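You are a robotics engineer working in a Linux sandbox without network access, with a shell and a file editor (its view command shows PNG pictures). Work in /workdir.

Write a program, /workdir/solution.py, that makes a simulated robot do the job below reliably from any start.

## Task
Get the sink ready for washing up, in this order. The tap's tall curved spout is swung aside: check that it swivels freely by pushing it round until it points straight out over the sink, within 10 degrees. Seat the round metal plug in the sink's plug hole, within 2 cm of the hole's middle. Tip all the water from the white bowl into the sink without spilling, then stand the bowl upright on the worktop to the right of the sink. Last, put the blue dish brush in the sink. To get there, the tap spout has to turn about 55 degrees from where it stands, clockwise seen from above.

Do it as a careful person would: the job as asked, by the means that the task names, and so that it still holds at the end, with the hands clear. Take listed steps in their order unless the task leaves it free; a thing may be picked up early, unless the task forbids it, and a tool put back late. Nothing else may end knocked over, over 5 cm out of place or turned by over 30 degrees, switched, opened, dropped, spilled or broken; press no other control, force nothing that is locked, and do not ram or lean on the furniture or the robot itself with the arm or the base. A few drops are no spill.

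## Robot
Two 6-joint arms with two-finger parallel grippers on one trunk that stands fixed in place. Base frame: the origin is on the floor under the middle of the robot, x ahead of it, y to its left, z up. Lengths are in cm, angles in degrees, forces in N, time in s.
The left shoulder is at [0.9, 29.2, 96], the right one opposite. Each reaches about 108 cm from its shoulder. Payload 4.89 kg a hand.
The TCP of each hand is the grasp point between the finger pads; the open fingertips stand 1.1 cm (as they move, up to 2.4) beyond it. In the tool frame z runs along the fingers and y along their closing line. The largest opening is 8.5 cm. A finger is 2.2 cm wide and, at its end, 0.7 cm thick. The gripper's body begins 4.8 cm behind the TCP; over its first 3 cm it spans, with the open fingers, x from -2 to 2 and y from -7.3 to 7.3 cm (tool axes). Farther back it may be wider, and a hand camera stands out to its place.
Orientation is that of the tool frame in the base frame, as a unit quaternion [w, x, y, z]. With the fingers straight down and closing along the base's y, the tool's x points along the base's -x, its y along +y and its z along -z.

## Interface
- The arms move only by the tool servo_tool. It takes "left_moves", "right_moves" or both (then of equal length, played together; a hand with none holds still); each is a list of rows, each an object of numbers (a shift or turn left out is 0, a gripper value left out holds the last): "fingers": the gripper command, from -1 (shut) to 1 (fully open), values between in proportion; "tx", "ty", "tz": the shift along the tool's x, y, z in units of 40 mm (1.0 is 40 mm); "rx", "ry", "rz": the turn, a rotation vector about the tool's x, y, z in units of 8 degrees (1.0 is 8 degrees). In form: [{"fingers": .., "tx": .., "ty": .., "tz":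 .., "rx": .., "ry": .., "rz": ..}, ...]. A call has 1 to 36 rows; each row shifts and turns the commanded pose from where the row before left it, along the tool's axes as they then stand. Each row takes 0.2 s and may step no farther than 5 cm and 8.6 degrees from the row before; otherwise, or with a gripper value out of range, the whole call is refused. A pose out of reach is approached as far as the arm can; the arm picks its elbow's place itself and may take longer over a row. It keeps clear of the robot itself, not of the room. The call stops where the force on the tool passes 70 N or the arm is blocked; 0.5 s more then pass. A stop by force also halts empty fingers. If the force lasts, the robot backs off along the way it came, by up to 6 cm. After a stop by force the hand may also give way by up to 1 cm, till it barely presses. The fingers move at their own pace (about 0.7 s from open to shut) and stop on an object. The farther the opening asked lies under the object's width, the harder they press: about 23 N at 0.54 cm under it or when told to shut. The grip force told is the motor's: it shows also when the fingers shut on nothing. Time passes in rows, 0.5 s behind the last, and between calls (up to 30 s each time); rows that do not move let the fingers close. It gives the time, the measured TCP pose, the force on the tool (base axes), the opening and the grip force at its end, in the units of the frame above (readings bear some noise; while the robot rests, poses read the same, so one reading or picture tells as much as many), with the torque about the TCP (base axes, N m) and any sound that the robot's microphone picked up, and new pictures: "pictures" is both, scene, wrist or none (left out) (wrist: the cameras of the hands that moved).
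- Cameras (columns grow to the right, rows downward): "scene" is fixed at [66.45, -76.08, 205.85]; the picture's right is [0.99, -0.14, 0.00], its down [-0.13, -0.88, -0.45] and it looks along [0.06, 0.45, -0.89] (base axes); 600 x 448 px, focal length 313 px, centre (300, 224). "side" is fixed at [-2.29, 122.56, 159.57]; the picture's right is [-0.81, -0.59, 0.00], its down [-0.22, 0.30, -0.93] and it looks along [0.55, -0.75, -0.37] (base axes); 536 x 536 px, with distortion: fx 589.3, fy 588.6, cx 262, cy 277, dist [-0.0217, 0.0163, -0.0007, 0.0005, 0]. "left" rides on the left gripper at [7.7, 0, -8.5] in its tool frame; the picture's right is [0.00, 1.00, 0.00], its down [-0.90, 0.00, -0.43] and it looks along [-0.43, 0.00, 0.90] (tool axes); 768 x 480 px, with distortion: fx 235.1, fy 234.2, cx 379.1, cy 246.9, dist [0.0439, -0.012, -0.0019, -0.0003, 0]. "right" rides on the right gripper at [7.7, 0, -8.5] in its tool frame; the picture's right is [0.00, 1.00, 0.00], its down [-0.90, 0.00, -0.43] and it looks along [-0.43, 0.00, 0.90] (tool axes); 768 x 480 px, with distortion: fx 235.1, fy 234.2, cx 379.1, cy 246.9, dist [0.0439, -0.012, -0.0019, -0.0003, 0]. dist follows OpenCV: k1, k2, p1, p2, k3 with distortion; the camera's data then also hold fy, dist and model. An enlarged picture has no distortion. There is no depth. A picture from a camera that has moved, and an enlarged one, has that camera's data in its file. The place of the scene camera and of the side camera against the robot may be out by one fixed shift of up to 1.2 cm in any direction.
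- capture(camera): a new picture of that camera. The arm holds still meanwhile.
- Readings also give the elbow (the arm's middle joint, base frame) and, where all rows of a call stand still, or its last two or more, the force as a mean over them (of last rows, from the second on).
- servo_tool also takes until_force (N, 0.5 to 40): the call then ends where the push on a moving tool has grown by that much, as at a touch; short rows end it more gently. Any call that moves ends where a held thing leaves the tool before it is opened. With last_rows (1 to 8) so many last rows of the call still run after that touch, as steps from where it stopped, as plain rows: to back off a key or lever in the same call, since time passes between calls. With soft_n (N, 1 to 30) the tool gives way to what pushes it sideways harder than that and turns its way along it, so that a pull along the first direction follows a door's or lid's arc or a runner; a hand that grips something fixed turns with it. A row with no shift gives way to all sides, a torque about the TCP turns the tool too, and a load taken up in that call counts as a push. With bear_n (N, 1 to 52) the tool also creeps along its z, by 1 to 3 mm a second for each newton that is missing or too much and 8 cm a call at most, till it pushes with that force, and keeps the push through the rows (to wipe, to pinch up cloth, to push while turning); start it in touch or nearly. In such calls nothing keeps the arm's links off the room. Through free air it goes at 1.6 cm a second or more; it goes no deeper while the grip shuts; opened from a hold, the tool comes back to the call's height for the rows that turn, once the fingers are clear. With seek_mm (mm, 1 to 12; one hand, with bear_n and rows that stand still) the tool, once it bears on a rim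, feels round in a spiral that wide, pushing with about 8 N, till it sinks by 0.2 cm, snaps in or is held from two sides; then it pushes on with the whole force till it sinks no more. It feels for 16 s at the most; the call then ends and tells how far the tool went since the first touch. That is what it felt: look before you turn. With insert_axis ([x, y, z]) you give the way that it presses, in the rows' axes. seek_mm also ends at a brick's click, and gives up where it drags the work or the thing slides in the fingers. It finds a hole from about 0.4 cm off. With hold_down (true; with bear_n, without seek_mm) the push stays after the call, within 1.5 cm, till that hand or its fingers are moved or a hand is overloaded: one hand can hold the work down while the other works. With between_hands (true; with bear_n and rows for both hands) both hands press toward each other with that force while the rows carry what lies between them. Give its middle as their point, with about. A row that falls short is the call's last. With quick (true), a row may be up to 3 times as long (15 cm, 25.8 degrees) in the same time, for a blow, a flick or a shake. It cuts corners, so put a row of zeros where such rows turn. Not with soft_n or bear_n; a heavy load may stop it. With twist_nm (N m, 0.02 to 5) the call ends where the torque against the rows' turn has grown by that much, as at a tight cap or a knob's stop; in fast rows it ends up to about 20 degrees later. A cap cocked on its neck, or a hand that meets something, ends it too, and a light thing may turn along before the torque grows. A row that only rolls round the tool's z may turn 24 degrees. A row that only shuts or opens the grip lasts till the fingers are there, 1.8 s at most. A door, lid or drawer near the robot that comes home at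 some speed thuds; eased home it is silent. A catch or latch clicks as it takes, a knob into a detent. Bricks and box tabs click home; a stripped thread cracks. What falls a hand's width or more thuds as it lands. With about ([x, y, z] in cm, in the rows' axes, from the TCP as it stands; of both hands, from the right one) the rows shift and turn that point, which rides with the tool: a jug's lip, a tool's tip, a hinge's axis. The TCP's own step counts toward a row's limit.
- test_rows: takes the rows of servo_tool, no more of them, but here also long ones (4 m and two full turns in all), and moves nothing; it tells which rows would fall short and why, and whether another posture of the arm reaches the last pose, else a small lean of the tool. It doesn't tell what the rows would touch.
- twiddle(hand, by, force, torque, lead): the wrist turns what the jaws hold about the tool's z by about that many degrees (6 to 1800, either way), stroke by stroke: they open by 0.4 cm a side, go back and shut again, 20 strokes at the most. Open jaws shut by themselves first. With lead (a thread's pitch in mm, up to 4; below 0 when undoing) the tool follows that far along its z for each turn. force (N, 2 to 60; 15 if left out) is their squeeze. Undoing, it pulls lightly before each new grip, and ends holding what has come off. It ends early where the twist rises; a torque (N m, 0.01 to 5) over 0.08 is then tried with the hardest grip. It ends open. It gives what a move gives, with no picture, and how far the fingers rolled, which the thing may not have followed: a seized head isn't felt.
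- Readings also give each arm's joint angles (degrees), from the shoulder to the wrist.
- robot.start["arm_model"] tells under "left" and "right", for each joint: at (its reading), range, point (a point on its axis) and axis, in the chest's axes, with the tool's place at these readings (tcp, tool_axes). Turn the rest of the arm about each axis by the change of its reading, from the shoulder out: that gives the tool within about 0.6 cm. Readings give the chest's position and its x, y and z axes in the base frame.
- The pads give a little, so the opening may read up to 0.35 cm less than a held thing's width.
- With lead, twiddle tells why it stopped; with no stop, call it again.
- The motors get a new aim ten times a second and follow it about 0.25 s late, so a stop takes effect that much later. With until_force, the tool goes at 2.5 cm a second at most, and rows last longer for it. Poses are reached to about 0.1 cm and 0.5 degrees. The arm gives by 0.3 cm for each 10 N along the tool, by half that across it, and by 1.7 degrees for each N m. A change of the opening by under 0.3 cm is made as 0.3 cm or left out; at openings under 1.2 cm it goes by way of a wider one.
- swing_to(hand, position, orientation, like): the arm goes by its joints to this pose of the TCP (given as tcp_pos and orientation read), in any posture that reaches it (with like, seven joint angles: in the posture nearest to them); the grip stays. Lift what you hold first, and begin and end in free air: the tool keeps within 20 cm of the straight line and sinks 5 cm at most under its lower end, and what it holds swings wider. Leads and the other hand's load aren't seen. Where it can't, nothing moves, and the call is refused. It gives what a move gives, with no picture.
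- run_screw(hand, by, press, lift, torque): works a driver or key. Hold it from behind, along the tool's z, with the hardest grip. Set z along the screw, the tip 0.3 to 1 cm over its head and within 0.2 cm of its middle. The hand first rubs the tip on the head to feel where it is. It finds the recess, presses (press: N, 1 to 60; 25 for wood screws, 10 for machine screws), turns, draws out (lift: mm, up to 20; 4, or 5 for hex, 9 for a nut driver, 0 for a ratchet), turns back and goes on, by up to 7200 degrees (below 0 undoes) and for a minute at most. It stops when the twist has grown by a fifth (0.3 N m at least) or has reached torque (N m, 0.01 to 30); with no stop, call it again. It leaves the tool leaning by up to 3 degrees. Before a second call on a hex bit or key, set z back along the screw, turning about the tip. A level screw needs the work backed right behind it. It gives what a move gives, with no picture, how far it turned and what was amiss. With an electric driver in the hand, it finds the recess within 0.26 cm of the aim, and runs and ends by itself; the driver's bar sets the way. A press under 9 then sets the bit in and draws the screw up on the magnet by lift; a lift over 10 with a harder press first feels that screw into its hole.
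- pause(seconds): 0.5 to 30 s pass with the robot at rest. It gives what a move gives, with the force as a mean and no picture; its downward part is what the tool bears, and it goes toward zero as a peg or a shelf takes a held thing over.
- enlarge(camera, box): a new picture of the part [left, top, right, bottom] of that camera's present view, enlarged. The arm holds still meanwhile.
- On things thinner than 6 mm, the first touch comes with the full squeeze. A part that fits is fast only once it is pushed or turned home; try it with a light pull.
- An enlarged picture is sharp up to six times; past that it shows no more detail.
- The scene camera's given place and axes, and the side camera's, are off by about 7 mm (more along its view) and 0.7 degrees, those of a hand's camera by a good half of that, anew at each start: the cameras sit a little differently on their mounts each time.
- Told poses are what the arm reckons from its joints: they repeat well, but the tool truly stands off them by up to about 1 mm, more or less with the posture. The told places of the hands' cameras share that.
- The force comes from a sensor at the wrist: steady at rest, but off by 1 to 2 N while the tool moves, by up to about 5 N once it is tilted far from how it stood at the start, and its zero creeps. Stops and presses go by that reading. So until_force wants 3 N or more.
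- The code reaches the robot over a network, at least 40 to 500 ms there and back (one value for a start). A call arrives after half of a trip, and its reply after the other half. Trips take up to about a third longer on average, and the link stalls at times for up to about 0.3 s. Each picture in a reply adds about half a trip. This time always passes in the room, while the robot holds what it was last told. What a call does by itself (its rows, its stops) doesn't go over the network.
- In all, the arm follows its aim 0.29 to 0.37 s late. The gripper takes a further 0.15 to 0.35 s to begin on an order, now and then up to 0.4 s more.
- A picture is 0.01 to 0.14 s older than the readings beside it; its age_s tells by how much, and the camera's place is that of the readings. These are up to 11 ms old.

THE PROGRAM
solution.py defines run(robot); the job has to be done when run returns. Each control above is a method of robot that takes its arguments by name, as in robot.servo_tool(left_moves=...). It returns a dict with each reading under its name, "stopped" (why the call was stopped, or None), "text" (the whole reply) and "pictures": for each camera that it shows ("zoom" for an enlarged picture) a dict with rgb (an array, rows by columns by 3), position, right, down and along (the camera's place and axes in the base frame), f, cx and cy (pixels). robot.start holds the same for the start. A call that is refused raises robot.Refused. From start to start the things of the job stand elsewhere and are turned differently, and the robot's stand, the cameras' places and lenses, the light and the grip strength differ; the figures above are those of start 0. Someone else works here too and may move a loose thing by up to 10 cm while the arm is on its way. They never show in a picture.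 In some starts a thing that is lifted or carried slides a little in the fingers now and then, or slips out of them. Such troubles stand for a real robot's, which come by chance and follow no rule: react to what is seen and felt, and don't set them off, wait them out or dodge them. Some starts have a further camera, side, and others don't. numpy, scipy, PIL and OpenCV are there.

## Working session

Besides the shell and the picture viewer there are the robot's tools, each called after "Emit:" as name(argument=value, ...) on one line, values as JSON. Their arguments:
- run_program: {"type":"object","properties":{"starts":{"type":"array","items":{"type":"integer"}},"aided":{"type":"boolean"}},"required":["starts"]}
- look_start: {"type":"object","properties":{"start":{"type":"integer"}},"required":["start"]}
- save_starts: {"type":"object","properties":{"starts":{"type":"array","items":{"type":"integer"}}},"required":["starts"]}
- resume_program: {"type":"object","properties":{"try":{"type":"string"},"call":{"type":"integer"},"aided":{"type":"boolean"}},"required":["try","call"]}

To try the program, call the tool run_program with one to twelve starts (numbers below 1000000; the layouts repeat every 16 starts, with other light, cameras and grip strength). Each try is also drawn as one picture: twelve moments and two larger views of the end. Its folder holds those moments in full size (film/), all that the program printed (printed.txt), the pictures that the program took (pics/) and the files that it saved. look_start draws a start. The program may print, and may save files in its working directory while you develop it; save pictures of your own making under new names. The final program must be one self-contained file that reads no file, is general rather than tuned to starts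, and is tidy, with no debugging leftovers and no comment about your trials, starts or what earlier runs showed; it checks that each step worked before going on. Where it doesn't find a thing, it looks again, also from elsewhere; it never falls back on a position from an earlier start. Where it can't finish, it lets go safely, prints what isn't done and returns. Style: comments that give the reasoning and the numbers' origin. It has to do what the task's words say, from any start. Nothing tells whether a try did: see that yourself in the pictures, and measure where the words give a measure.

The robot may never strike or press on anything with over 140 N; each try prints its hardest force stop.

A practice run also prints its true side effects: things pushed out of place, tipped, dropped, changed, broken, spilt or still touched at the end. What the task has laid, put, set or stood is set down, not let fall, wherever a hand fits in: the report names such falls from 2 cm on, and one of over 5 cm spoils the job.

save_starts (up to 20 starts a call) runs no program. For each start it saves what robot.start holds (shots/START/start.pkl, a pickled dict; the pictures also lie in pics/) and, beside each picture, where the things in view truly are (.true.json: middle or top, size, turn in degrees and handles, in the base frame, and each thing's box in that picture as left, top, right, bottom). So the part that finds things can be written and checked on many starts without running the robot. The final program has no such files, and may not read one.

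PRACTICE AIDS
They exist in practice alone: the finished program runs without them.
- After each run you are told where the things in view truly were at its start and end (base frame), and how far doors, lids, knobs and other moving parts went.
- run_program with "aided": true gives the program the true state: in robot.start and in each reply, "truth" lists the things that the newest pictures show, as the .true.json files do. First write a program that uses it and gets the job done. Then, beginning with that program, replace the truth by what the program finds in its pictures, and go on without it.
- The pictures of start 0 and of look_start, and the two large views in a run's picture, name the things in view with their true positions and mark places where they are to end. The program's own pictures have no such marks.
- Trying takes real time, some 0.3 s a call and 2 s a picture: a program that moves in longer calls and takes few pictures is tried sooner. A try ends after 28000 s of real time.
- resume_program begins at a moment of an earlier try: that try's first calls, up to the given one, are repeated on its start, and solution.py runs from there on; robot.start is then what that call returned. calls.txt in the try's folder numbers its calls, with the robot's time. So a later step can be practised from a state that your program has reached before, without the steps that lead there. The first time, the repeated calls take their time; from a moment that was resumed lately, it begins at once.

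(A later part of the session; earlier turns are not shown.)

```bash
cd /workdir && ls && wc -l src/*.py && for n in 6 4 3; do echo "=== $n"; cut -c1-220 runs/014_start$n/log.txt | grep -v "^    route" | head -150; done
```

```text
build.py
d7.py
exp1.py
exp2.py
exp3.py
exp4.py
exp5.py
exphand.py
explib.py
lv.py
mock.py
mont.py
my
pics
runs
shots
show.sh
solution.py
src
src_v1
start0
t1.py
t2.py
t3.py
t4.py
t5.py
t_b.py
t_f.py
t_plan.py
t_plan2.py
t_v.py
tools.py
vt.py
x10.py
x6.py
x7.py
x8.py
x9.py
x_lib.py
xb.py
  140 src/a_head.py
  229 src/b_model.py
  311 src/c_vision.py
  139 src/d_hand.py
  344 src/e_job.py
  241 src/f_steps.py
   71 src/z_debug.py
 1475 total
=== 6
    #1 t=2 l rows=1  at=[ 34.1  18.5 134. ] e=0.01/0.1 F=[-0.2, 0.0, 0.1] gap=8.51 gf=0.1  
    #2 t=2 r rows=1  at=[ 36.1 -14.3 132. ] e=0.02/0.0 F=[-0.2, -0.3, -0.1] gap=8.51 gf=0.0  
    #3 t=7 r rows=18  at=[ 35. -56. 126.] e=0.04/0.1 F=[0.1, 0.0, -0.1] gap=8.51 gf=0.1  
    #4 t=10 l rows=13  at=[ 62.   20.1 128. ] e=0.08/0.3 F=[-0.2, 0.1, 0.3] gap=8.51 gf=0.1  
    #5 look left shift=[ 0.47  0.09 -0.19] n=1 tap spout:[108.3, 13.6, 118.2]/55.0/ plug:[83.9, -24.5, 92.3]/97.0/0 washing-up bowl:[75.4, 69.8, 95.2]/9.0/0 dish brush:[73.6, -39.7, 93.0]/13.0/0
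  find_sink view5 -> <[92.03 20.   91.12] 0> q=[0.82] 1.8s
  spot bowl view5 -> <[75.32 69.99 90.78] 0> q=[0.77] 1.0s
  spot plug view5 -> <[ 83.63 -24.28  91.12] 0> q=[0.82] 1.1s
  spot brush view5 -> <[ 73.13 -39.56  91.12] 12> q=[0.66] 0.5s
  spot_bottle view5 -> None q=[0.44] 0.3s
    #6 t=20 l rows=20  at=[ 75.9  46.  122.1] e=0.07/0.3 F=[-1.7, 0.0, 0.5] gap=8.51 gf=0.0  
    #7 look left shift=[ 0.47  0.12 -0.16] n=2 tap spout:[108.3, 13.6, 118.2]/55.0/ plug:[83.9, -24.5, 92.3]/97.0/0 washing-up bowl:[75.4, 69.8, 95.2]/9.0/0 dish brush:[73.6, -39.7, 93.0]/13.0/0
    #8 t=24 l rows=17  at=[ 76.   16.  122.2] e=0.09/0.2 F=[-0.8, 0.7, 1.1] gap=8.51 gf=0.1  
    #9 look left shift=[ 0.47  0.09 -0.14] n=3 tap spout:[108.3, 13.6, 118.2]/55.0/ plug:[83.9, -24.5, 92.3]/97.0/0 washing-up bowl:[75.4, 69.8, 95.2]/9.0/0 dish brush:[73.6, -39.7, 93.0]/13.0/0
  find_spout [view7,view9]  -> 55.00 q=[] 0.0s
  spout_is_straight  -> False q=[] 0.3s
> push_spout 
> park 
    #10 t=31 l rows=28  at=[ 34.9  56.1 126. ] e=0.11/0.2 F=[0.2, 0.2, -0.1] gap=8.51 gf=0.1  
    #11 t=39 r rows=36  at=[ 95.1  -5.3 117.5] e=0.08/0.1 F=[3.0, -1.5, 2.1] gap=8.51 gf=0.1  
    #12 t=40 r rows=1  at=[ 95.1  -5.4 117.5] e=0.08/0.1 F=[2.9, -1.3, 2.0] gap=8.51 gf=0.0  
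    #13 t=42 r rows=1  at=[ 95.1  -5.3 117.4] e=0.05/0.1 F=[3.2, -1.1, 2.1] gap=0.0 gf=16.2  
    #14 t=44 r rows=9  at=[103.5  -0.6 115. ] e=0.10/0.1 F=[3.1, -1.3, 1.5] gap=0.0 gf=15.6  
    #15 t=54 r rows=34 {'until_force': 15.0} at=[ 93.8  17.6 114.8] e=0.08/0.3 F=[3.7, -2.2, 1.3] gap=0.0 gf=14.9  
    #16 t=55 r rows=5  at=[ 95.2  15.  114.9] e=0.06/0.2 F=[3.3, -1.1, 1.8] gap=0.0 gf=15.4  
    #17 t=57 r rows=7  at=[ 87.   10.1 117.5] e=0.08/0.2 F=[3.1, -1.2, 1.5] gap=0.0 gf=15.9  
    #18 t=59 r rows=1  at=[ 86.9  10.1 117.5] e=0.08/0.2 F=[3.2, -1.3, 1.8] gap=8.51 gf=0.0  
> park 
    #19 t=67 r rows=36  at=[ 35.2 -55.8 126. ] e=0.06/0.2 F=[0.1, -0.1, -0.2] gap=8.51 gf=0.1  
    #20 t=68 r rows=3  at=[ 35. -56. 126.] e=0.05/0.3 F=[0.1, 0.5, -0.1] gap=8.51 gf=0.1  
    #21 t=73 l rows=22  at=[ 75.9  46.  122.2] e=0.14/0.3 F=[-1.8, -0.4, 1.1] gap=8.51 gf=0.1  
    #22 look left shift=[ 0.47  0.09 -0.13] n=4 tap spout:[105.0, 20.1, 118.2]/-0.8/ plug:[83.9, -24.5, 92.3]/97.0/0 washing-up bowl:[75.4, 69.8, 95.2]/9.0/0 dish brush:[73.6, -39.7, 93.0]/13.0/0
    #23 t=78 l rows=17  at=[ 76.   16.  122.1] e=0.11/0.2 F=[0.1, 0.7, 0.9] gap=8.51 gf=0.0  
    #24 look left shift=[ 0.47  0.09 -0.14] n=5 tap spout:[105.0, 20.1, 118.2]/-0.8/ plug:[83.9, -24.5, 92.3]/97.0/0 washing-up bowl:[75.4, 69.8, 95.2]/9.0/0 dish brush:[73.6, -39.7, 93.0]/13.0/0
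  find_spout [view22,view24]  -> -1.50 q=[] 0.0s
  spout_is_straight  -> True q=[] 0.3s
    #25 t=83 l rows=20  at=[88.  20.1 87.1] e=0.14/0.1 F=[0.2, 0.5, 0.7] gap=8.51 gf=0.0  
    #26 look left shift=[ 0.47  0.09 -0.13] n=6 tap spout:[105.0, 20.1, 118.2]/-0.8/ plug:[83.9, -24.5, 92.3]/97.0/0 washing-up bowl:[75.4, 69.8, 95.2]/9.0/0 dish brush:[73.6, -39.7, 93.0]/13.0/0
  find_hole view26  -> [92.07 20.11 74.12] q=[0.91] 0.0s
  seal_share view26 [92.07 20.11 74.12] -> 1.00 q=[] 0.0s
  spot plug view26 [92.07 20.11 74.12] -> None q=[0.59] 0.1s
  plug_is_seated  -> False q=[0.59] 0.2s
> move_plug 
> park 
    #27 t=91 l rows=36  at=[ 35.  56. 126.] e=0.05/0.2 F=[0.8, -0.1, -0.8] gap=8.51 gf=0.0  
    #28 t=96 r rows=21  at=[ 65.3 -30.  130.1] e=0.05/0.1 F=[0.1, -0.4, -0.6] gap=8.51 gf=0.1  
    #29 look right shift=[-0.62  0.2   0.62] n=1 tap spout:[105.0, 20.1, 118.2]/-0.8/ plug:[83.9, -24.5, 92.3]/97.0/0 washing-up bowl:[75.4, 69.8, 95.2]/9.0/0 dish brush:[73.6, -39.7, 93.0]/13.0/0
  spot_bottle view29 -> None q=[0.74] 0.3s
  spot plug view29 -> <[ 83.46 -24.37  91.12] 0> q=[0.77] 1.0s
  spot brush view29 -> <[ 73.01 -39.55  91.12] 12> q=[0.8] 0.1s
  relay plug <[ 83.46 -24.37  91.12] 0>  list24 -> Way(plug right lean=0 start=<[ 83.46 -24.37  91.12] 0> goal=<[ 66.19 -15.97  91.12] 15> room=3.5) q=[] 0.7s
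> pick Way(plug right lean=0 start=<[ 83.46 -24.37  91.12] 0> goal=<[ 66.19 -15.97  91.12] 15> room=3.5)
    #30 t=103 r rows=19  at=[ 83.5 -24.4 102.8] e=0.07/0.4 F=[-0.4, 0.0, -0.2] gap=8.51 gf=0.1  
    #31 look right shift=[-0.63  0.2   0.62] n=2 tap spout:[105.0, 20.1, 118.2]/-0.8/ plug:[83.9, -24.5, 92.3]/97.0/0 washing-up bowl:[75.4, 69.8, 95.2]/9.0/0 dish brush:[73.6, -39.7, 93.0]/13.0/0
  spot plug view31 [ 83.46 -24.37  91.12] -> None q=[0.46] 0.1s
!! Taking it up anew: the plug isn't where it was
> recover 
> park 
    #32 t=110 r rows=30  at=[ 35. -56. 126.] e=0.01/0.3 F=[-0.2, -0.3, -0.2] gap=8.51 gf=0.1  
    #33 t=118 l rows=36  at=[88.  20.2 87.1] e=0.15/0.2 F=[-0.2, 0.5, -0.2] gap=8.51 gf=0.0  
    #34 look left shift=[ 0.47  0.09 -0.14] n=7 tap spout:[105.0, 20.1, 118.2]/-0.8/ plug:[83.9, -24.5, 92.3]/97.0/0 washing-up bowl:[75.4, 69.8, 95.2]/9.0/0 dish brush:[73.6, -39.7, 93.0]/13.0/0
  seal_share view34 [92.07 20.11 74.12] -> 1.00 q=[] 0.0s
  spot plug view34 [92.07 20.11 74.12] -> <[90.67 19.91 74.12] 0> q=[0.65] 0.1s
  plug_is_seated  -> False q=[0.65] 0.2s
> move_plug 
> pick Way(plug left lean=18 start=<[90.67 19.91 74.12] 45> goal=<[92.07 20.11 74.12] 30> room=2.5)
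    #35 t=124 l rows=23  at=[88.6 17.9 85.3] e=0.11/0.2 F=[1.0, 0.6, 0.1] gap=8.51 gf=0.2  
    #36 look left shift=[ 0.47  0.09 -0.14] n=7 tap spout:[105.0, 20.1, 118.2]/-0.8/ plug:[83.9, -24.5, 92.3]/97.0/0 washing-up bowl:[75.4, 69.8, 95.2]/9.0/0 dish brush:[73.6, -39.7, 93.0]/13.0/0
  spot plug view36 [90.67 19.91 74.12] -> <[91.27 18.86 74.12] 0> q=[0.67] 0.1s
    #37 t=126 l rows=1  at=[88.6 17.9 85.4] e=0.12/0.2 F=[0.8, 0.3, 0.2] gap=4.41 gf=0.1  
    #38 t=127 l rows=3  at=[89.8 17.6 82.6] e=0.19/0.2 F=[0.6, 0.5, 0.8] gap=4.41 gf=0.1  
    #39 t=130 l rows=10 {'until_force': 5.0} at=[90.5 18.4 79.2] e=0.17/0.2 F=[0.6, 0.6, 0.5] gap=4.41 gf=0.1  
    #40 t=133 l rows=9 {'until_force': 5.0} at=[90.9 18.7 77.8] e=0.21/0.2 F=[0.4, 0.2, 0.0] gap=4.41 gf=0.0  
    #41 t=134 l rows=1  at=[90.9 18.7 77.8] e=0.21/0.2 F=[0.3, 0.1, 0.1] gap=0.0 gf=17.4  
    #42 t=136 l rows=1  at=[90.9 18.7 77.8] e=0.20/0.2 F=[0.7, 0.2, -0.3] gap=4.41 gf=0.1  
    #43 t=138 l rows=10  at=[89.2 17.  85.3] e=0.18/0.2 F=[1.0, 0.5, -0.7] gap=4.41 gf=0.0  
    #44 t=140 l rows=1  at=[89.2 17.  85.3] e=0.17/0.2 F=[0.7, 0.8, -0.4] gap=8.51 gf=0.2  
!! Taking it up anew: the fingers missed the plug
> recover 
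    #45 t=145 l rows=23  at=[88.  20.2 87.1] e=0.17/0.3 F=[0.1, 0.8, 0.2] gap=8.51 gf=0.1  
    #46 look left shift=[ 0.47  0.09 -0.14] n=7 tap spout:[105.0, 20.1, 118.2]/-0.8/ plug:[83.9, -24.5, 92.3]/97.0/0 washing-up bowl:[75.4, 69.8, 95.2]/9.0/0 dish brush:[73.6, -39.7, 93.0]/13.0/0
  seal_share view46 [92.07 20.11 74.12] -> 1.00 q=[] 0.0s
  spot plug view46 [92.07 20.11 74.12] -> <[90.92 20.71 74.12] 0> q=[0.68] 0.1s
  plug_is_seated  -> False q=[0.68] 0.1s
> move_plug 
> pick Way(plug left lean=18 start=<[90.92 20.71 74.12] 45> goal=<[92.07 20.11 74.12] 30> room=2.5)
    #47 t=151 l rows=23  at=[88.8 18.8 85.3] e=0.16/0.2 F=[0.5, 0.8, 0.4] gap=8.51 gf=0.0  
    #48 look left shift=[ 0.47  0.09 -0.14] n=7 tap spout:[105.0, 20.1, 118.2]/-0.8/ plug:[83.9, -24.5, 92.3]/97.0/0 washing-up bowl:[75.4, 69.8, 95.2]/9.0/0 dish brush:[73.6, -39.7, 93.0]/13.0/0
  spot plug view48 [90.92 20.71 74.12] -> <[92.87 18.97 74.12] 0> q=[0.63] 0.1s
!! Taking it up anew: the plug has been moved
> recover 
    #49 t=157 l rows=23  at=[88.1 20.3 87.1] e=0.17/0.4 F=[0.2, 0.5, 0.3] gap=8.51 gf=0.0  
    #50 look left shift=[ 0.47  0.09 -0.14] n=7 tap spout:[105.0, 20.1, 118.2]/-0.8/ plug:[83.9, -24.5, 92.3]/97.0/0 washing-up bowl:[75.4, 69.8, 95.2]/9.0/0 dish brush:[73.6, -39.7, 93.0]/13.0/0
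  seal_share view50 [92.07 20.11 74.12] -> 1.00 q=[] 0.0s
  spot plug view50 [92.07 20.11 74.12] -> <[90.92 20.71 74.12] 0> q=[0.66] 0.1s
  plug_is_seated  -> False q=[0.66] 0.1s
> move_plug 
> pick Way(plug left lean=18 start=<[90.92 20.71 74.12] 45> goal=<[92.07 20.11 74.12] 30> room=2.5)
    #51 t=163 l rows=23  at=[88.8 18.8 85.3] e=0.15/0.1 F=[0.8, 0.3, 0.1] gap=8.51 gf=0.0  
    #52 look left shift=[ 0.47  0.09 -0.14] n=7 tap spout:[105.0, 20.1, 118.2]/-0.8/ plug:[83.9, -24.5, 92.3]/97.0/0 washing-up bowl:[75.4, 69.8, 95.2]/9.0/0 dish brush:[73.6, -39.7, 93.0]/13.0/0
  spot plug view52 [90.92 20.71 74.12] -> <[91.07 19.31 74.12] 0> q=[0.63] 0.1s
    #53 t=164 l rows=1  at=[88.8 18.8 85.3] e=0.17/0.1 F=[0.6, -0.1, 0.0] gap=4.41 gf=0.2  
    #54 t=166 l rows=3  at=[89.6 18.1 82.5] e=0.19/0.1 F=[0.4, 0.5, 0.2] gap=4.41 gf=0.0  
    #55 t=168 l rows=10 {'until_force': 5.0} at=[90.3 18.9 79.1] e=0.22/0.1 F=[0.8, 0.5, 0.6] gap=4.41 gf=0.1  
    #56 t=171 l rows=9 {'until_force': 5.0} at=[90.7 19.2 77.7] e=0.20/0.1 F=[0.8, 0.0, 0.3] gap=4.41 gf=0.1  
    #57 t=173 l rows=1  at=[90.7 19.2 77.7] e=0.20/0.1 F=[1.1, -0.3, 0.1] gap=0.0 gf=17.2  
    #58 t=175 l rows=1  at=[90.7 19.2 77.7] e=0.20/0.1 F=[1.3, 0.3, 0.1] gap=4.45 gf=0.1  
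    #59 t=177 l rows=10  at=[89.  17.4 85.3] e=0.15/0.1 F=[0.9, 0.3, -0.4] gap=4.45 gf=0.1  
    #60 t=179 l rows=1  at=[89.  17.4 85.3] e=0.15/0.1 F=[0.8, 0.6, -1.0] gap=8.47 gf=0.1  
!! Taking it up anew: the fingers missed the plug
> recover 
    #61 t=184 l rows=23  at=[88.  20.3 87.1] e=0.18/0.3 F=[-0.2, 0.7, -0.1] gap=8.47 gf=0.0  
    #62 look left shift=[ 0.47  0.09 -0.14] n=7 tap spout:[105.0, 20.1, 118.2]/-0.8/ plug:[83.9, -24.5, 92.3]/97.0/0 washing-up bowl:[75.4, 69.8, 95.2]/9.0/0 dish brush:[73.6, -39.7, 93.0]/13.0/0
  seal_share view62 [92.07 20.11 74.12] -> 1.00 q=[] 0.0s
  spot plug view62 [92.07 20.11 74.12] -> <[90.67 20.36 74.12] 0> q=[0.67] 0.1s
  plug_is_seated  -> False q=[0.67] 0.1s
> move_plug 
> pick Way(plug left lean=18 start=<[90.67 20.36 74.12] 45> goal=<[92.07 20.11 74.12] 30> room=2.5)
    #63 t=190 l rows=23  at=[88.6 18.4 85.2] e=0.20/0.2 F=[0.5, 0.4, 0.9] gap=8.47 gf=0.0  
    #64 look left shift=[ 0.47  0.09 -0.14] n=7 tap spout:[105.0, 20.1, 118.2]/-0.8/ plug:[83.9, -24.5, 92.3]/97.0/0 washing-up bowl:[75.4, 69.8, 95.2]/9.0/0 dish brush:[73.6, -39.7, 93.0]/13.0/0
  spot plug view64 [90.67 20.36 74.12] -> <[92.57 18.77 74.12] 0> q=[0.63] 0.1s
!! Taking it up anew: the plug has been moved
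> recover 
    #65 t=196 l rows=23  at=[88.  20.3 87.1] e=0.22/0.4 F=[0.1, 0.5, 0.5] gap=8.47 gf=0.2  
    #66 look left shift=[ 0.47  0.09 -0.14] n=7 tap spout:[105.0, 20.1, 118.2]/-0.8/ plug:[83.9, -24.5, 92.3]/97.0/0 washing-up bowl:[75.4, 69.8, 95.2]/9.0/0 dish brush:[73.6, -39.7, 93.0]/13.0/0
  seal_share view66 [92.07 20.11 74.12] -> 1.00 q=[] 0.0s
  spot plug view66 [92.07 20.11 74.12] -> <[90.62 20.16 74.12] 0> q=[0.67] 0.1s
  plug_is_seated  -> False q=[0.67] 0.1s
> move_plug 
> pick Way(plug left lean=18 start=<[90.62 20.16 74.12] 45> goal=<[92.07 20.11 74.12] 30> room=2.5)
    #67 t=201 l rows=23  at=[88.5 18.3 85.3] e=0.21/0.2 F=[0.6, 0.0, 0.3] gap=8.47 gf=0.0  
    #68 look left shift=[ 0.47  0.09 -0.14] n=7 tap spout:[105.0, 20.1, 118.2]/-0.8/ plug:[83.9, -24.5, 92.3]/97.0/0 washing-up bowl:[75.4, 69.8, 95.2]/9.0/0 dish brush:[73.6, -39.7, 93.0]/13.0/0
  spot plug view68 [90.62 20.16 74.12] -> <[90.82 19.61 74.12] 0> q=[0.64] 0.1s
    #69 t=203 l rows=1  at=[88.5 18.3 85.3] e=0.22/0.2 F=[0.8, 0.0, 0.5] gap=4.48 gf=0.1  
    #70 t=204 l rows=3  at=[89.4 18.4 82.5] e=0.22/0.2 F=[0.3, 0.2, 0.3] gap=4.48 gf=0.1  
    #71 t=207 l rows=10 {'until_force': 5.0} at=[90.1 19.1 79.1] e=0.19/0.2 F=[0.6, 0.3, 0.2] gap=4.48 gf=0.0  
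    #72 t=210 l rows=9 {'until_force': 5.0} at=[90.4 19.5 77.6] e=0.24/0.2 F=[0.4, 0.2, 0.4] gap=4.48 gf=0.1  
    #73 t=211 l rows=1  at=[90.4 19.5 77.6] e=0.25/0.2 F=[0.3, 0.3, 0.3] gap=0.0 gf=14.1  
    #74 t=213 l rows=1  at=[90.4 19.5 77.6] e=0.25/0.2 F=[0.7, 0.3, 0.6] gap=4.41 gf=0.1  
    #75 t=215 l rows=10  at=[88.7 17.7 85.3] e=0.18/0.2 F=[0.4, 0.8, -0.5] gap=4.41 gf=0.1  
    #76 t=217 l rows=1  at=[88.7 17.7 85.3] e=0.17/0.2 F=[0.5, 0.5, -0.7] gap=8.47 gf=0.1  
!! Taking it up anew: the fingers missed the plug
> recover 
    #77 t=222 l rows=23  at=[88.1 20.2 87. ] e=0.19/0.3 F=[0.2, 0.9, 0.2] gap=8.47 gf=0.1  
    #78 look left shift=[ 0.47  0.09 -0.14] n=7 tap spout:[105.0, 20.1, 118.2]/-0.8/ plug:[83.9, -24.5, 92.3]/97.0/0 washing-up bowl:[75.4, 69.8, 95.2]/9.0/0 dish brush:[73.6, -39.7, 93.0]/13.0/0
  seal_share view78 [92.07 20.11 74.12] -> 1.00 q=[] 0.0s
  spot plug view78 [92.07 20.11 74.12] -> <[90.67 20.36 74.12] 0> q=[0.67] 0.1s
  plug_is_seated  -> False q=[0.67] 0.1s
> move_plug 
> pick Way(plug left lean=18 start=<[90.67 20.36 74.12] 45> goal=<[92.07 20.11 74.12] 30> room=2.5)
=== 4
    #1 t=2 l rows=1  at=[ 47.9  29.1 125.5] e=0.01/0.0 F=[-0.2, -0.1, 0.0] gap=8.51 gf=0.0  
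    #2 t=3 r rows=1  at=[ 36.8 -12.5 129. ] e=0.00/0.0 F=[-0.1, -0.1, -0.1] gap=8.51 gf=0.1  
    #3 t=7 r rows=19  at=[ 35.  -56.  126.1] e=0.06/0.3 F=[-0.1, 0.3, 0.4] gap=8.51 gf=0.1  
    #4 t=10 l rows=8  at=[ 62.  20. 128.] e=0.05/0.2 F=[0.6, 0.7, 0.3] gap=8.51 gf=0.0  
    #5 look left shift=[-0.5  -0.2   0.75] n=1 tap spout:[103.3, 13.6, 118.2]/55.0/ plug:[94.1, -29.2, 92.3]/-55.0/0 washing-up bowl:[69.3, 69.0, 95.2]/157.0/0 dish brush:[64.1, -11.2, 93.0]/11.0/0
  find_sink view5 -> <[87.06 20.   90.88] 0> q=[0.76] 1.8s
  spot bowl view5 -> <[69.16 69.2  90.88] 0> q=[0.77] 0.9s
  spot plug view5 -> <[ 93.71 -29.1   90.88] 0> q=[0.75] 1.1s
  spot brush view5 -> <[ 63.51 -11.2   90.88] 11> q=[0.85] 0.5s
  spot_bottle view5 -> None q=[0.85] 0.3s
    #6 t=20 l rows=20  at=[ 71.1  46.  121.8] e=0.07/0.2 F=[6.1, 0.4, -1.4] gap=8.51 gf=0.1  
    #7 look left shift=[-0.46 -0.17  0.7 ] n=2 tap spout:[103.3, 13.6, 118.2]/55.0/ plug:[94.1, -29.2, 92.3]/-55.0/0 washing-up bowl:[69.3, 69.0, 95.2]/157.0/0 dish brush:[64.1, -11.2, 93.0]/11.0/0
    #8 t=24 l rows=17  at=[ 71.1  16.  121.9] e=0.04/0.0 F=[5.0, 1.3, 2.3] gap=8.51 gf=0.0  
    #9 look left shift=[-0.45 -0.2   0.75] n=3 tap spout:[103.3, 13.6, 118.2]/55.0/ plug:[94.1, -29.2, 92.3]/-55.0/0 washing-up bowl:[69.3, 69.0, 95.2]/157.0/0 dish brush:[64.1, -11.2, 93.0]/11.0/0
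< truncated lines 216-342 >
... gap=8.51 gf=0.0  
    #86 look left shift=[-0.47 -0.2   0.73] n=7 tap spout:[100.0, 20.1, 118.2]/-0.8/ plug:[64.2, -18.9, 92.3]/-40.0/0 washing-up bowl:[69.3, 69.0, 95.2]/157.0/0 dish brush:[64.1, -11.2, 93.0]/11.0/0
  spot plug view86 -> <[ 64.   -18.74  90.88] 0> q=[0.89] 1.0s
> pick Way(plug left lean=26 start=<[ 64.   -18.74  90.88] 45> goal=<[87.25 19.96 73.88] 60> room=3.4)
    #87 t=254 l rows=24  at=[ 61.  -21.6 101.2] e=0.37/0.1 F=[0.3, 0.3, 2.8] gap=8.51 gf=0.2  
    #88 look left shift=[-0.47 -0.2   0.73] n=7 tap spout:[100.0, 20.1, 118.2]/-0.8/ plug:[64.2, -18.9, 92.3]/-40.0/0 washing-up bowl:[69.3, 69.0, 95.2]/157.0/0 dish brush:[64.1, -11.2, 93.0]/11.0/0
  spot plug view88 [ 64.   -18.74  90.88] -> <[ 64.   -18.99  90.88] 0> q=[0.62] 0.1s
    #89 t=257 l rows=1  at=[ 61.  -21.6 101.2] e=0.02/0.2 F=[0.2, 0.2, 3.0] gap=4.4 gf=0.0  
    #90 t=258 l rows=3  at=[ 62.  -21.   98.9] e=0.05/0.1 F=[0.3, 0.1, 1.9] gap=4.4 gf=0.1  
    #91 t=261 l rows=10 {'until_force': 5.0} at=[ 63.2 -19.9  95.7] e=0.10/0.1 F=[0.6, 0.1, 1.6] gap=4.4 gf=0.1  
=== 3
    #1 t=1 l rows=1  at=[ 42.5  20.9 125.6] e=0.01/0.0 F=[0.2, 0.2, -0.1] gap=8.51 gf=0.0  
    #2 t=2 r rows=1  at=[ 36.5 -13.1 125.6] e=0.00/0.0 F=[0.0, -0.1, 0.1] gap=8.51 gf=0.2  
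    #3 t=6 r rows=18  at=[ 35. -56. 126.] e=0.05/0.0 F=[0.1, 0.7, -0.7] gap=8.51 gf=0.0  
    #4 t=9 l rows=9  at=[ 62.  20. 128.] e=0.05/0.2 F=[-0.7, -0.4, 0.2] gap=8.51 gf=0.1  
    #5 look left shift=[ 0.09 -0.05  0.06] n=1 tap spout:[103.3, 18.6, 118.2]/55.0/ plug:[84.7, -8.1, 92.3]/121.0/0 washing-up bowl:[86.4, 62.4, 95.2]/61.0/0 dish brush:[65.8, -22.9, 93.0]/177.0/0
  find_sink view5 -> <[86.88 25.   91.12] -1> q=[0.76] 1.8s
  spot bowl view5 -> <[86.59 62.66 90.98] 0> q=[0.72] 1.0s
  spot plug view5 -> <[83.85 -7.87 91.12] 0> q=[0.82] 1.1s
  spot brush view5 -> <[ 65.31 -22.38  91.12] 177> q=[0.83] 0.5s
  spot_bottle view5 -> None q=[0.85] 0.3s
    #6 t=18 l rows=20  at=[ 71.1  51.2 122.2] e=0.09/0.3 F=[-1.7, -0.6, 2.0] gap=8.51 gf=0.0  
    #7 look left shift=[ 0.09 -0.02  0.07] n=2 tap spout:[103.3, 18.6, 118.2]/55.0/ plug:[84.7, -8.1, 92.3]/121.0/0 washing-up bowl:[86.4, 62.4, 95.2]/61.0/0 dish brush:[65.8, -22.9, 93.0]/177.0/0
    #8 t=23 l rows=17  at=[ 70.9  21.2 122.1] e=0.02/0.0 F=[-1.2, 0.8, 2.3] gap=8.51 gf=0.0  
    #9 look left shift=[ 0.09 -0.03  0.08] n=3 tap spout:[103.3, 18.6, 118.2]/55.0/ plug:[84.7, -8.1, 92.3]/121.0/0 washing-up bowl:[86.4, 62.4, 95.2]/61.0/0 dish brush:[65.8, -22.9, 93.0]/177.0/0
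  find_spout [view7,view9]  -> 57.00 q=[] 0.0s
  spout_is_straight  -> False q=[] 0.3s
> push_spout 
    #10 t=29 l rows=24  at=[ 88.8   1.5 117.3] e=0.11/0.2 F=[-0.3, 0.6, 1.8] gap=8.51 gf=0.0  
    #11 t=31 l rows=1  at=[ 88.7   1.5 117.4] e=0.12/0.2 F=[-0.4, 0.5, 1.9] gap=0.0 gf=20.2  
    #12 t=34 l rows=9  at=[ 98.    4.  114.8] e=0.12/0.3 F=[-0.2, 0.3, 2.2] gap=0.0 gf=20.2  
    #13 t=44 l rows=35 {'until_force': 15.0} at=[ 88.8  22.9 114.8] e=0.11/0.1 F=[0.0, -0.2, 2.1] gap=0.0 gf=20.3  
    #14 t=45 l rows=5  at=[ 89.5  20.  114.7] e=0.10/0.1 F=[-0.5, 0.9, 1.7] gap=0.0 gf=20.1  
    #15 t=48 l rows=7  at=[ 80.2  17.5 117.4] e=0.13/0.1 F=[0.2, 0.6, 1.4] gap=0.0 gf=20.4  
    #16 t=49 l rows=1  at=[ 80.2  17.5 117.3] e=0.09/0.1 F=[-0.2, 0.1, 2.0] gap=8.48 gf=0.2  
    #17 t=56 l rows=28  at=[ 71.1  51.2 122.2] e=0.11/0.2 F=[-1.4, -0.3, 2.3] gap=8.48 gf=0.0  
    #18 look left shift=[ 0.09 -0.01  0.07] n=4 tap spout:[100.0, 25.1, 118.2]/-0.9/ plug:[84.7, -8.1, 92.3]/121.0/0 washing-up bowl:[86.4, 62.4, 95.2]/61.0/0 dish brush:[65.8, -22.9, 93.0]/177.0/0
    #19 t=60 l rows=17  at=[ 70.8  21.2 122.2] e=0.06/0.2 F=[-0.7, 1.2, 2.2] gap=8.48 gf=0.1  
    #20 look left shift=[ 0.09 -0.03  0.06] n=5 tap spout:[100.0, 25.1, 118.2]/-0.9/ plug:[84.7, -8.1, 92.3]/121.0/0 washing-up bowl:[86.4, 62.4, 95.2]/61.0/0 dish brush:[65.8, -22.9, 93.0]/177.0/0
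  find_spout [view18,view20]  -> -1.50 q=[] 0.0s
  spout_is_straight  -> True q=[] 0.3s
    #21 t=65 l rows=20  at=[82.8 25.1 87.1] e=0.06/0.2 F=[-0.4, 0.1, 0.9] gap=8.48 gf=0.1  
    #22 look left shift=[ 0.09 -0.03  0.05] n=6 tap spout:[100.0, 25.1, 118.2]/-0.9/ plug:[84.7, -8.1, 92.3]/121.0/0 washing-up bowl:[86.4, 62.4, 95.2]/61.0/0 dish brush:[65.8, -22.9, 93.0]/177.0/0
  find_hole view22  -> [87.02 25.   74.12] q=[0.89] 0.0s
  seal_share view22 [87.02 25.   74.12] -> 1.00 q=[] 0.0s
  spot plug view22 [87.02 25.   74.12] -> <[85.94 25.76 74.12] 0> q=[0.66] 0.1s
  plug_is_seated  -> False q=[0.66] 0.2s
> move_plug 
> park 
    #23 t=73 l rows=33  at=[ 35.  56. 126.] e=0.05/0.4 F=[-0.4, 0.4, 0.0] gap=8.48 gf=0.0  
    #24 t=78 r rows=21  at=[ 59.6 -24.8 130.2] e=0.09/0.3 F=[0.0, -0.6, -0.1] gap=8.51 gf=0.1  
    #25 look right shift=[ 0.5   0.61 -1.34] n=1 tap spout:[100.0, 25.1, 118.2]/-0.9/ plug:[84.7, -8.1, 92.3]/121.0/0 washing-up bowl:[86.4, 62.4, 95.2]/61.0/0 dish brush:[65.8, -22.9, 93.0]/177.0/0
  spot_bottle view25 -> None q=[0.72] 0.3s
  spot plug view25 -> <[84.25 -8.42 91.12] 0> q=[0.76] 1.1s
  spot brush view25 -> <[ 65.9  -23.04  91.12] 177> q=[0.86] 0.1s
> pick Way(plug left lean=26 start=<[84.25 -8.42 91.12] -30> goal=<[87.02 25.   74.12] 60> room=3.3)
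> park 
    #26 t=85 r rows=21  at=[ 35. -56. 126.] e=0.06/0.2 F=[0.3, 1.2, 0.1] gap=8.51 gf=0.0  
    #27 t=93 l rows=36  at=[ 80.7  -6.3 101.9] e=0.08/0.3 F=[-0.8, 0.3, 1.1] gap=8.48 gf=0.0  
    #28 t=94 l rows=1  at=[ 80.7  -6.3 101.9] e=0.08/0.3 F=[-0.8, 0.3, 0.6] gap=8.48 gf=0.0  
    #29 look left shift=[ 0.09 -0.03  0.05] n=7 tap spout:[100.0, 25.1, 118.2]/-0.9/ plug:[84.7, -8.1, 92.3]/121.0/0 washing-up bowl:[86.4, 62.4, 95.2]/61.0/0 dish brush:[65.8, -22.9, 93.0]/177.0/0
  spot plug view29 [84.25 -8.42 91.12] -> <[84.3  -7.87 91.12] 0> q=[0.64] 0.1s
    #30 t=96 l rows=1  at=[ 80.7  -6.3 101.9] e=0.08/0.3 F=[-1.1, 0.1, 0.7] gap=4.49 gf=0.1  
    #31 t=97 l rows=3  at=[81.9 -6.3 99.2] e=0.14/0.3 F=[-1.4, 0.7, 1.3] gap=4.49 gf=0.0  
    #32 t=100 l rows=10 {'until_force': 5.0} at=[83.3 -7.1 95.9] e=0.17/0.3 F=[-1.0, 0.3, 1.6] gap=4.49 gf=0.1  
    #33 t=103 l rows=9 {'until_force': 5.0} at=[83.8 -7.4 94.6] e=0.15/0.3 F=[-0.6, 0.5, 1.3] gap=4.49 gf=0.1  
    #34 t=105 l rows=1  at=[83.8 -7.5 94.7] e=0.07/0.3 F=[-0.2, 1.4, 1.5] gap=2.05 gf=27.9  
    #35 t=107 l rows=9  at=[83.8 -7.5 98.1] e=0.09/0.3 F=[-1.1, 0.1, 0.4] gap=2.05 gf=27.9  
> place Way(plug left lean=26 start=<[84.25 -8.42 91.12] -30> goal=<[87.02 25.   74.12] 60> room=3.3) <[87.02 25.   74.12] 60>
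    #36 t=115 l rows=34  at=[82.3 16.9 99. ] e=0.06/0.2 F=[0.2, 0.1, 0.1] gap=2.05 gf=28.1  
    #37 t=118 l rows=15  at=[86.7 24.5 81.2] e=0.07/0.2 F=[0.6, 0.5, -0.5] gap=2.05 gf=27.1  
    #38 wait F=[0.6, 0.32, -0.41] gap=2.05
    #39 t=122 l rows=9 {'until_force': 5.0} at=[86.7 24.5 78.6] e=0.05/0.2 F=[-0.1, 0.9, 0.0] gap=2.05 gf=28.1  
    #40 t=125 l rows=16 {'until_force': 5.0} at=[86.7 24.5 77.7] e=2.06/0.2 F=[0.3, 0.9, 0.6] gap=2.05 gf=27.9 SHORT stopped in row 9 (left hand): the force on the tool changed by as much as was asked; the commanded pose
    #41 t=126 l rows=1  at=[86.7 24.5 77.7] e=0.00/0.0 F=[-0.2, 0.3, 0.3] gap=4.39 gf=0.1  
    #42 t=129 l rows=10  at=[84.9 21.4 84.8] e=0.09/0.1 F=[0.9, 0.6, -0.6] gap=4.39 gf=0.0  
    #43 t=130 l rows=1  at=[84.9 21.4 84.8] e=0.10/0.0 F=[0.5, 0.5, -0.4] gap=8.48 gf=0.0  
    #44 look left shift=[ 0.09 -0.03  0.05] n=7 tap spout:[100.0, 25.1, 118.2]/-0.9/ plug:[87.3, 25.5, 75.3]/-150.0/0 washing-up bowl:[86.4, 62.4, 95.2]/61.0/0 dish brush:[65.8, -22.9, 93.0]/177.0/0
  spot plug view44 [87.02 25.   74.12] -> <[87.32 25.05 74.12] 0> q=[0.87] 0.1s
    #45 wait F=[0.79, 0.47, -0.44] gap=8.48
  place Way(plug left lean=26 start=<[84.25 -8.42 91.12] -30> goal=<[87.02 25.   74.12] 60> room=3.3) <[87.02 25.   74.12] 60> -> -0.03 q=[0.87] 0.2s
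    #46 t=138 l rows=27  at=[83. 25. 87.] e=0.12/0.5 F=[-1.2, 0.3, 0.9] gap=8.48 gf=0.1  
    #47 look left shift=[ 0.09 -0.03  0.05] n=7 tap spout:[100.0, 25.1, 118.2]/-0.9/ plug:[87.3, 25.5, 75.3]/-150.0/0 washing-up bowl:[86.4, 62.4, 95.2]/61.0/0 dish brush:[65.8, -22.9, 93.0]/177.0/0
  seal_share view47 [87.02 25.   74.12] -> 0.00 q=[] 0.0s
  plug_is_seated  -> True q=[] 0.1s
> park 
    #48 t=146 l rows=33  at=[ 34.8  55.8 126. ] e=0.28/0.2 F=[0.1, -0.1, -0.1] gap=8.48 gf=0.1  
    #49 t=151 r rows=21  at=[ 59.6 -24.7 130.1] e=0.04/0.1 F=[0.0, 1.2, 0.0] gap=8.51 gf=0.0  
    #50 look right shift=[ 0.51  0.61 -1.36] n=2 tap spout:[100.0, 25.1, 118.2]/-0.9/ plug:[87.3, 25.5, 75.3]/-150.0/0 washing-up bowl:[86.4, 62.4, 95.2]/61.0/0 dish brush:[65.8, -22.9, 93.0]/177.0/0
  spot_bottle view50 -> None q=[0.73] 0.3s
  spot brush view50 -> <[ 65.85 -23.04  91.12] 177> q=[0.87] 0.1s
  bowl_has_room  -> False q=[0.87] 0.5s
> clear_brush 
  relay brush <[ 65.85 -23.04  91.12] 177> [[<[57.39 11.29 91.12] 89>],[<[57.39 11.29 91.12] -91>],[<[57.34  6.29 91.12] 89>],[<[57.34  6.29 91.12] -91>]] list12 -> Way(brush right lean=0 start=<[ 65.85 -23.04  91.12] 17
> pick Way(brush right lean=0 start=<[ 65.85 -23.04  91.12] 177> goal=<[57.39 11.29 91.12] 89> room=3.5)
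    #51 t=155 r rows=16  at=[ 69.5 -23.2 104.3] e=0.18/0.5 F=[0.4, 0.8, -0.2] gap=8.51 gf=0.1  
    #52 look right shift=[ 0.52  0.61 -1.38] n=3 tap spout:[100.0, 25.1, 118.2]/-0.9/ plug:[87.3, 25.5, 75.3]/-150.0/0 washing-up bowl:[86.4, 62.4, 95.2]/61.0/0 dish brush:[65.8, -22.9, 93.0]/177.0/0
  spot brush view52 [ 65.85 -23.04  91.12] -> <[ 65.96 -22.8   91.12] 177> q=[0.93] 0.1s
    #53 t=157 r rows=1  at=[ 69.5 -23.2 104.3] e=0.18/0.5 F=[0.3, 1.1, -0.5] gap=5.02 gf=0.1  
    #54 t=159 r rows=3  at=[ 69.6 -23.  101.2] e=0.17/0.2 F=[0.0, 0.9, 0.2] gap=5.02 gf=0.0  
    #55 t=162 r rows=15 {'until_force': 5.0} at=[ 69.6 -23.   95.7] e=0.14/0.2 F=[-0.4, 0.8, -0.4] gap=5.02 gf=0.1  
    #56 t=165 r rows=9 {'until_force': 5.0} at=[ 69.6 -23.   94.2] e=0.17/0.2 F=[0.6, 1.8, 0.0] gap=5.02 gf=0.0  
    #57 t=166 r rows=1  at=[ 69.6 -23.   94.2] e=0.17/0.2 F=[0.1, 1.7, 0.0] gap=2.44 gf=27.8  
    #58 t=169 r rows=9  at=[ 69.6 -23.   97.8] e=0.21/0.3 F=[1.0, 1.4, -1.6] gap=2.44 gf=27.9  
> place Way(brush right lean=0 start=<[ 65.85 -23.04  91.12] 177> goal=<[57.39 11.29 91.12] 89> room=3.5) <[57.39 11.29 91.12] 89>
    #59 t=177 r rows=36  at=[57.5  7.7 97.6] e=0.12/0.5 F=[0.5, 1.0, -0.4] gap=2.44 gf=28.5  
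    #60 t=178 r rows=3  at=[57.5  7.8 97.6] e=0.17/0.4 F=[0.8, 0.9, -0.6] gap=2.44 gf=27.6  
    #61 wait F=[1.02, 0.79, -0.43] gap=2.44
    #62 t=182 r rows=9 {'until_force': 5.0} at=[57.5  7.8 95.2] e=0.16/0.4 F=[0.7, 1.1, -0.4] gap=2.44 gf=27.8  
    #63 t=184 r rows=16 {'until_force': 5.0} at=[57.5  7.8 94.2] e=2.08/0.3 F=[0.7, 1.7, 0.7] gap=2.44 gf=27.5 SHORT stopped in row 9 (right hand): the force on the tool changed by as much as was asked; the commanded pos
    #64 t=186 r rows=1  at=[57.5  7.8 94.2] e=0.01/0.0 F=[0.3, 1.4, 0.0] gap=4.95 gf=0.0  
    #65 t=189 r rows=12  at=[ 57.4   7.8 104.2] e=0.06/0.0 F=[0.9, 1.5, -0.7] gap=4.95 gf=0.0  
    #66 t=190 r rows=1  at=[ 57.4   7.8 104.2] e=0.06/0.0 F=[1.0, 1.2, -0.6] gap=8.51 gf=0.0  
    #67 look right shift=[ 0.54  0.61 -1.38] n=4 tap spout:[100.0, 25.1, 118.2]/-0.9/ plug:[87.3, 25.5, 75.3]/-150.0/0 washing-up bowl:[86.4, 62.4, 95.2]/61.0/0 dish brush:[57.5, 11.7, 93.0]/90.0/0
  spot brush view67 [57.39 11.29 91.12] -> <[57.39 11.33 91.12] 90> q=[0.91] 0.1s
    #68 wait F=[0.99, 1.13, -0.55] gap=8.51
  place Way(brush right lean=0 start=<[ 65.85 -23.04  91.12] 177> goal=<[57.39 11.29 91.12] 89> room=3.5) <[57.39 11.29 91.12] 89> -> -0.12 q=[0.91] 0.2s
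    #69 t=197 r rows=23  at=[ 59.6 -24.7 130.1] e=0.11/0.3 F=[0.6, 1.7, -1.0] gap=8.51 gf=0.1  
    #70 look right shift=[ 0.52  0.61 -1.38] n=5 tap spout:[100.0, 25.1, 118.2]/-0.9/ plug:[87.3, 25.5, 75.3]/-150.0/0 washing-up bowl:[86.4, 62.4, 95.2]/61.0/0 dish brush:[57.5, 11.7, 93.0]/90.0/0
  spot_bottle view70 -> None q=[0.72] 0.3s
  spot brush view70 -> <[57.39 10.99 91.12] 90> q=[0.86] 0.1s
  bowl_has_room  -> True q=[0.86] 0.6s
  bowl_is_light  -> False q=[] 0.0s
> lighten_bowl 
  best_pour bowl 48 -> [<[-8.22  0.    5.38] -90>,-90,-11.00,4] q=[] 0.2s
> pick Way(bowl left lean=64 start=<[86.59 62.66 90.98] 45> goal=<[86.59 62.66 90.98] 45> room=2.0)
> park 
    #71 t=203 r rows=21  at=[ 35.2 -56.1 126. ] e=0.21/0.1 F=[0.5, 1.7, -0.2] gap=8.51 gf=0.1  
    #72 t=211 l rows=33  at=[ 74.3  50.4 100.8] e=0.17/0.3 F=[0.3, 0.4, 1.0] gap=8.48 gf=0.0  
    #73 look left shift=[ 0.09 -0.03  0.05] n=7 tap spout:[100.0, 25.1, 118.2]/-0.9/ plug:[87.3, 25.5, 75.3]/-150.0/0 washing-up bowl:[86.4, 62.4, 95.2]/61.0/0 dish brush:[57.5, 11.7, 93.0]/90.0/0
  spot bowl view73 [86.59 62.66 90.98] -> None q=[0.03] 0.1s
!! Taking it up anew: the bowl isn't where it was
> recover 
  bowl_is_light  -> False q=[] 0.0s
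> lighten_bowl 
    #74 t=218 l rows=32  at=[ 65.   25.1 121.2] e=0.19/0.3 F=[-0.3, 0.5, 0.7] gap=8.48 gf=0.1  
    #75 look left shift=[ 0.09 -0.03  0.05] n=7 tap spout:[100.0, 25.1, 118.2]/-0.9/ plug:[87.3, 25.5, 75.3]/-150.0/0 washing-up bowl:[86.4, 62.4, 95.2]/61.0/0 dish brush:[57.5, 11.7, 93.0]/90.0/0
  spot bowl view75 -> <[86.44 62.41 91.12] 0> q=[0.81] 0.9s
  best_pour bowl 48 -> [<[-8.22  0.    5.38] -90>,-90,-11.00,4] q=[] 0.2s
> pick Way(bowl left lean=64 start=<[86.44 62.41 91.12] 45> goal=<[86.44 62.41 91.12] 45> room=2.2)
    #76 t=227 l rows=32  at=[ 74.1  50.1 101. ] e=0.22/0.3 F=[0.6, 0.7, 1.0] gap=8.48 gf=0.1  
    #77 look left shift=[ 0.09 -0.03  0.05] n=7 tap spout:[100.0, 25.1, 118.2]/-0.9/ plug:[87.3, 25.5, 75.3]/-150.0/0 washing-up bowl:[86.4, 62.4, 95.2]/61.0/0 dish brush:[57.5, 11.7, 93.0]/90.0/0
  spot bowl view77 [86.44 62.41 91.12] -> None q=[0.08] 0.1s
!! Taking it up anew: the bowl isn't where it was
> recover 
  bowl_is_light  -> False q=[] 0.0s
> lighten_bowl 
    #78 t=234 l rows=32  at=[ 65.   25.1 121.2] e=0.14/0.3 F=[-0.4, 0.9, 0.0] gap=8.48 gf=0.0  
    #79 look left shift=[ 0.09 -0.03  0.05] n=7 tap spout:[100.0, 25.1, 118.2]/-0.9/ plug:[87.3, 25.5, 75.3]/-150.0/0 washing-up bowl:[86.4, 62.4, 95.2]/61.0/0 dish brush:[57.5, 11.7, 93.0]/90.0/0
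  spot bowl view79 -> <[86.44 62.46 91.08] 0> q=[0.8] 0.8s
  best_pour bowl 48 -> [<[-8.22  0.    5.38] -90>,-90,-11.00,4] q=[] 0.2s
> pick Way(bowl left lean=64 start=<[86.44 62.46 91.08] 45> goal=<[86.44 62.46 91.08] 45> room=2.1)
    #80 t=243 l rows=32  at=[ 74.1  50.2 100.8] e=0.19/0.2 F=[0.5, 0.4, 1.3] gap=8.48 gf=0.0  
    #81 look left shift=[ 0.09 -0.03  0.05] n=7 tap spout:[100.0, 25.1, 118.2]/-0.9/ plug:[87.3, 25.5, 75.3]/-150.0/0 washing-up bowl:[86.4, 62.4, 95.2]/61.0/0 dish brush:[57.5, 11.7, 93.0]/90.0/0
  spot bowl view81 [86.44 62.46 91.08] -> None q=[0.05] 0.1s
!! Taking it up anew: the bowl isn't where it was
> recover 
  bowl_is_light  -> False q=[] 0.0s
> lighten_bowl 
    #82 t=250 l rows=32  at=[ 65.   25.2 121.2] e=0.12/0.3 F=[-0.5, 0.0, 1.2] gap=8.48 gf=0.0  
    #83 look left shift=[ 0.09 -0.03  0.05] n=7 tap spout:[100.0, 25.1, 118.2]/-0.9/ plug:[87.3, 25.5, 75.3]/-150.0/0 washing-up bowl:[86.4, 62.4, 95.2]/61.0/0 dish brush:[57.5, 11.7, 93.0]/90.0/0
```

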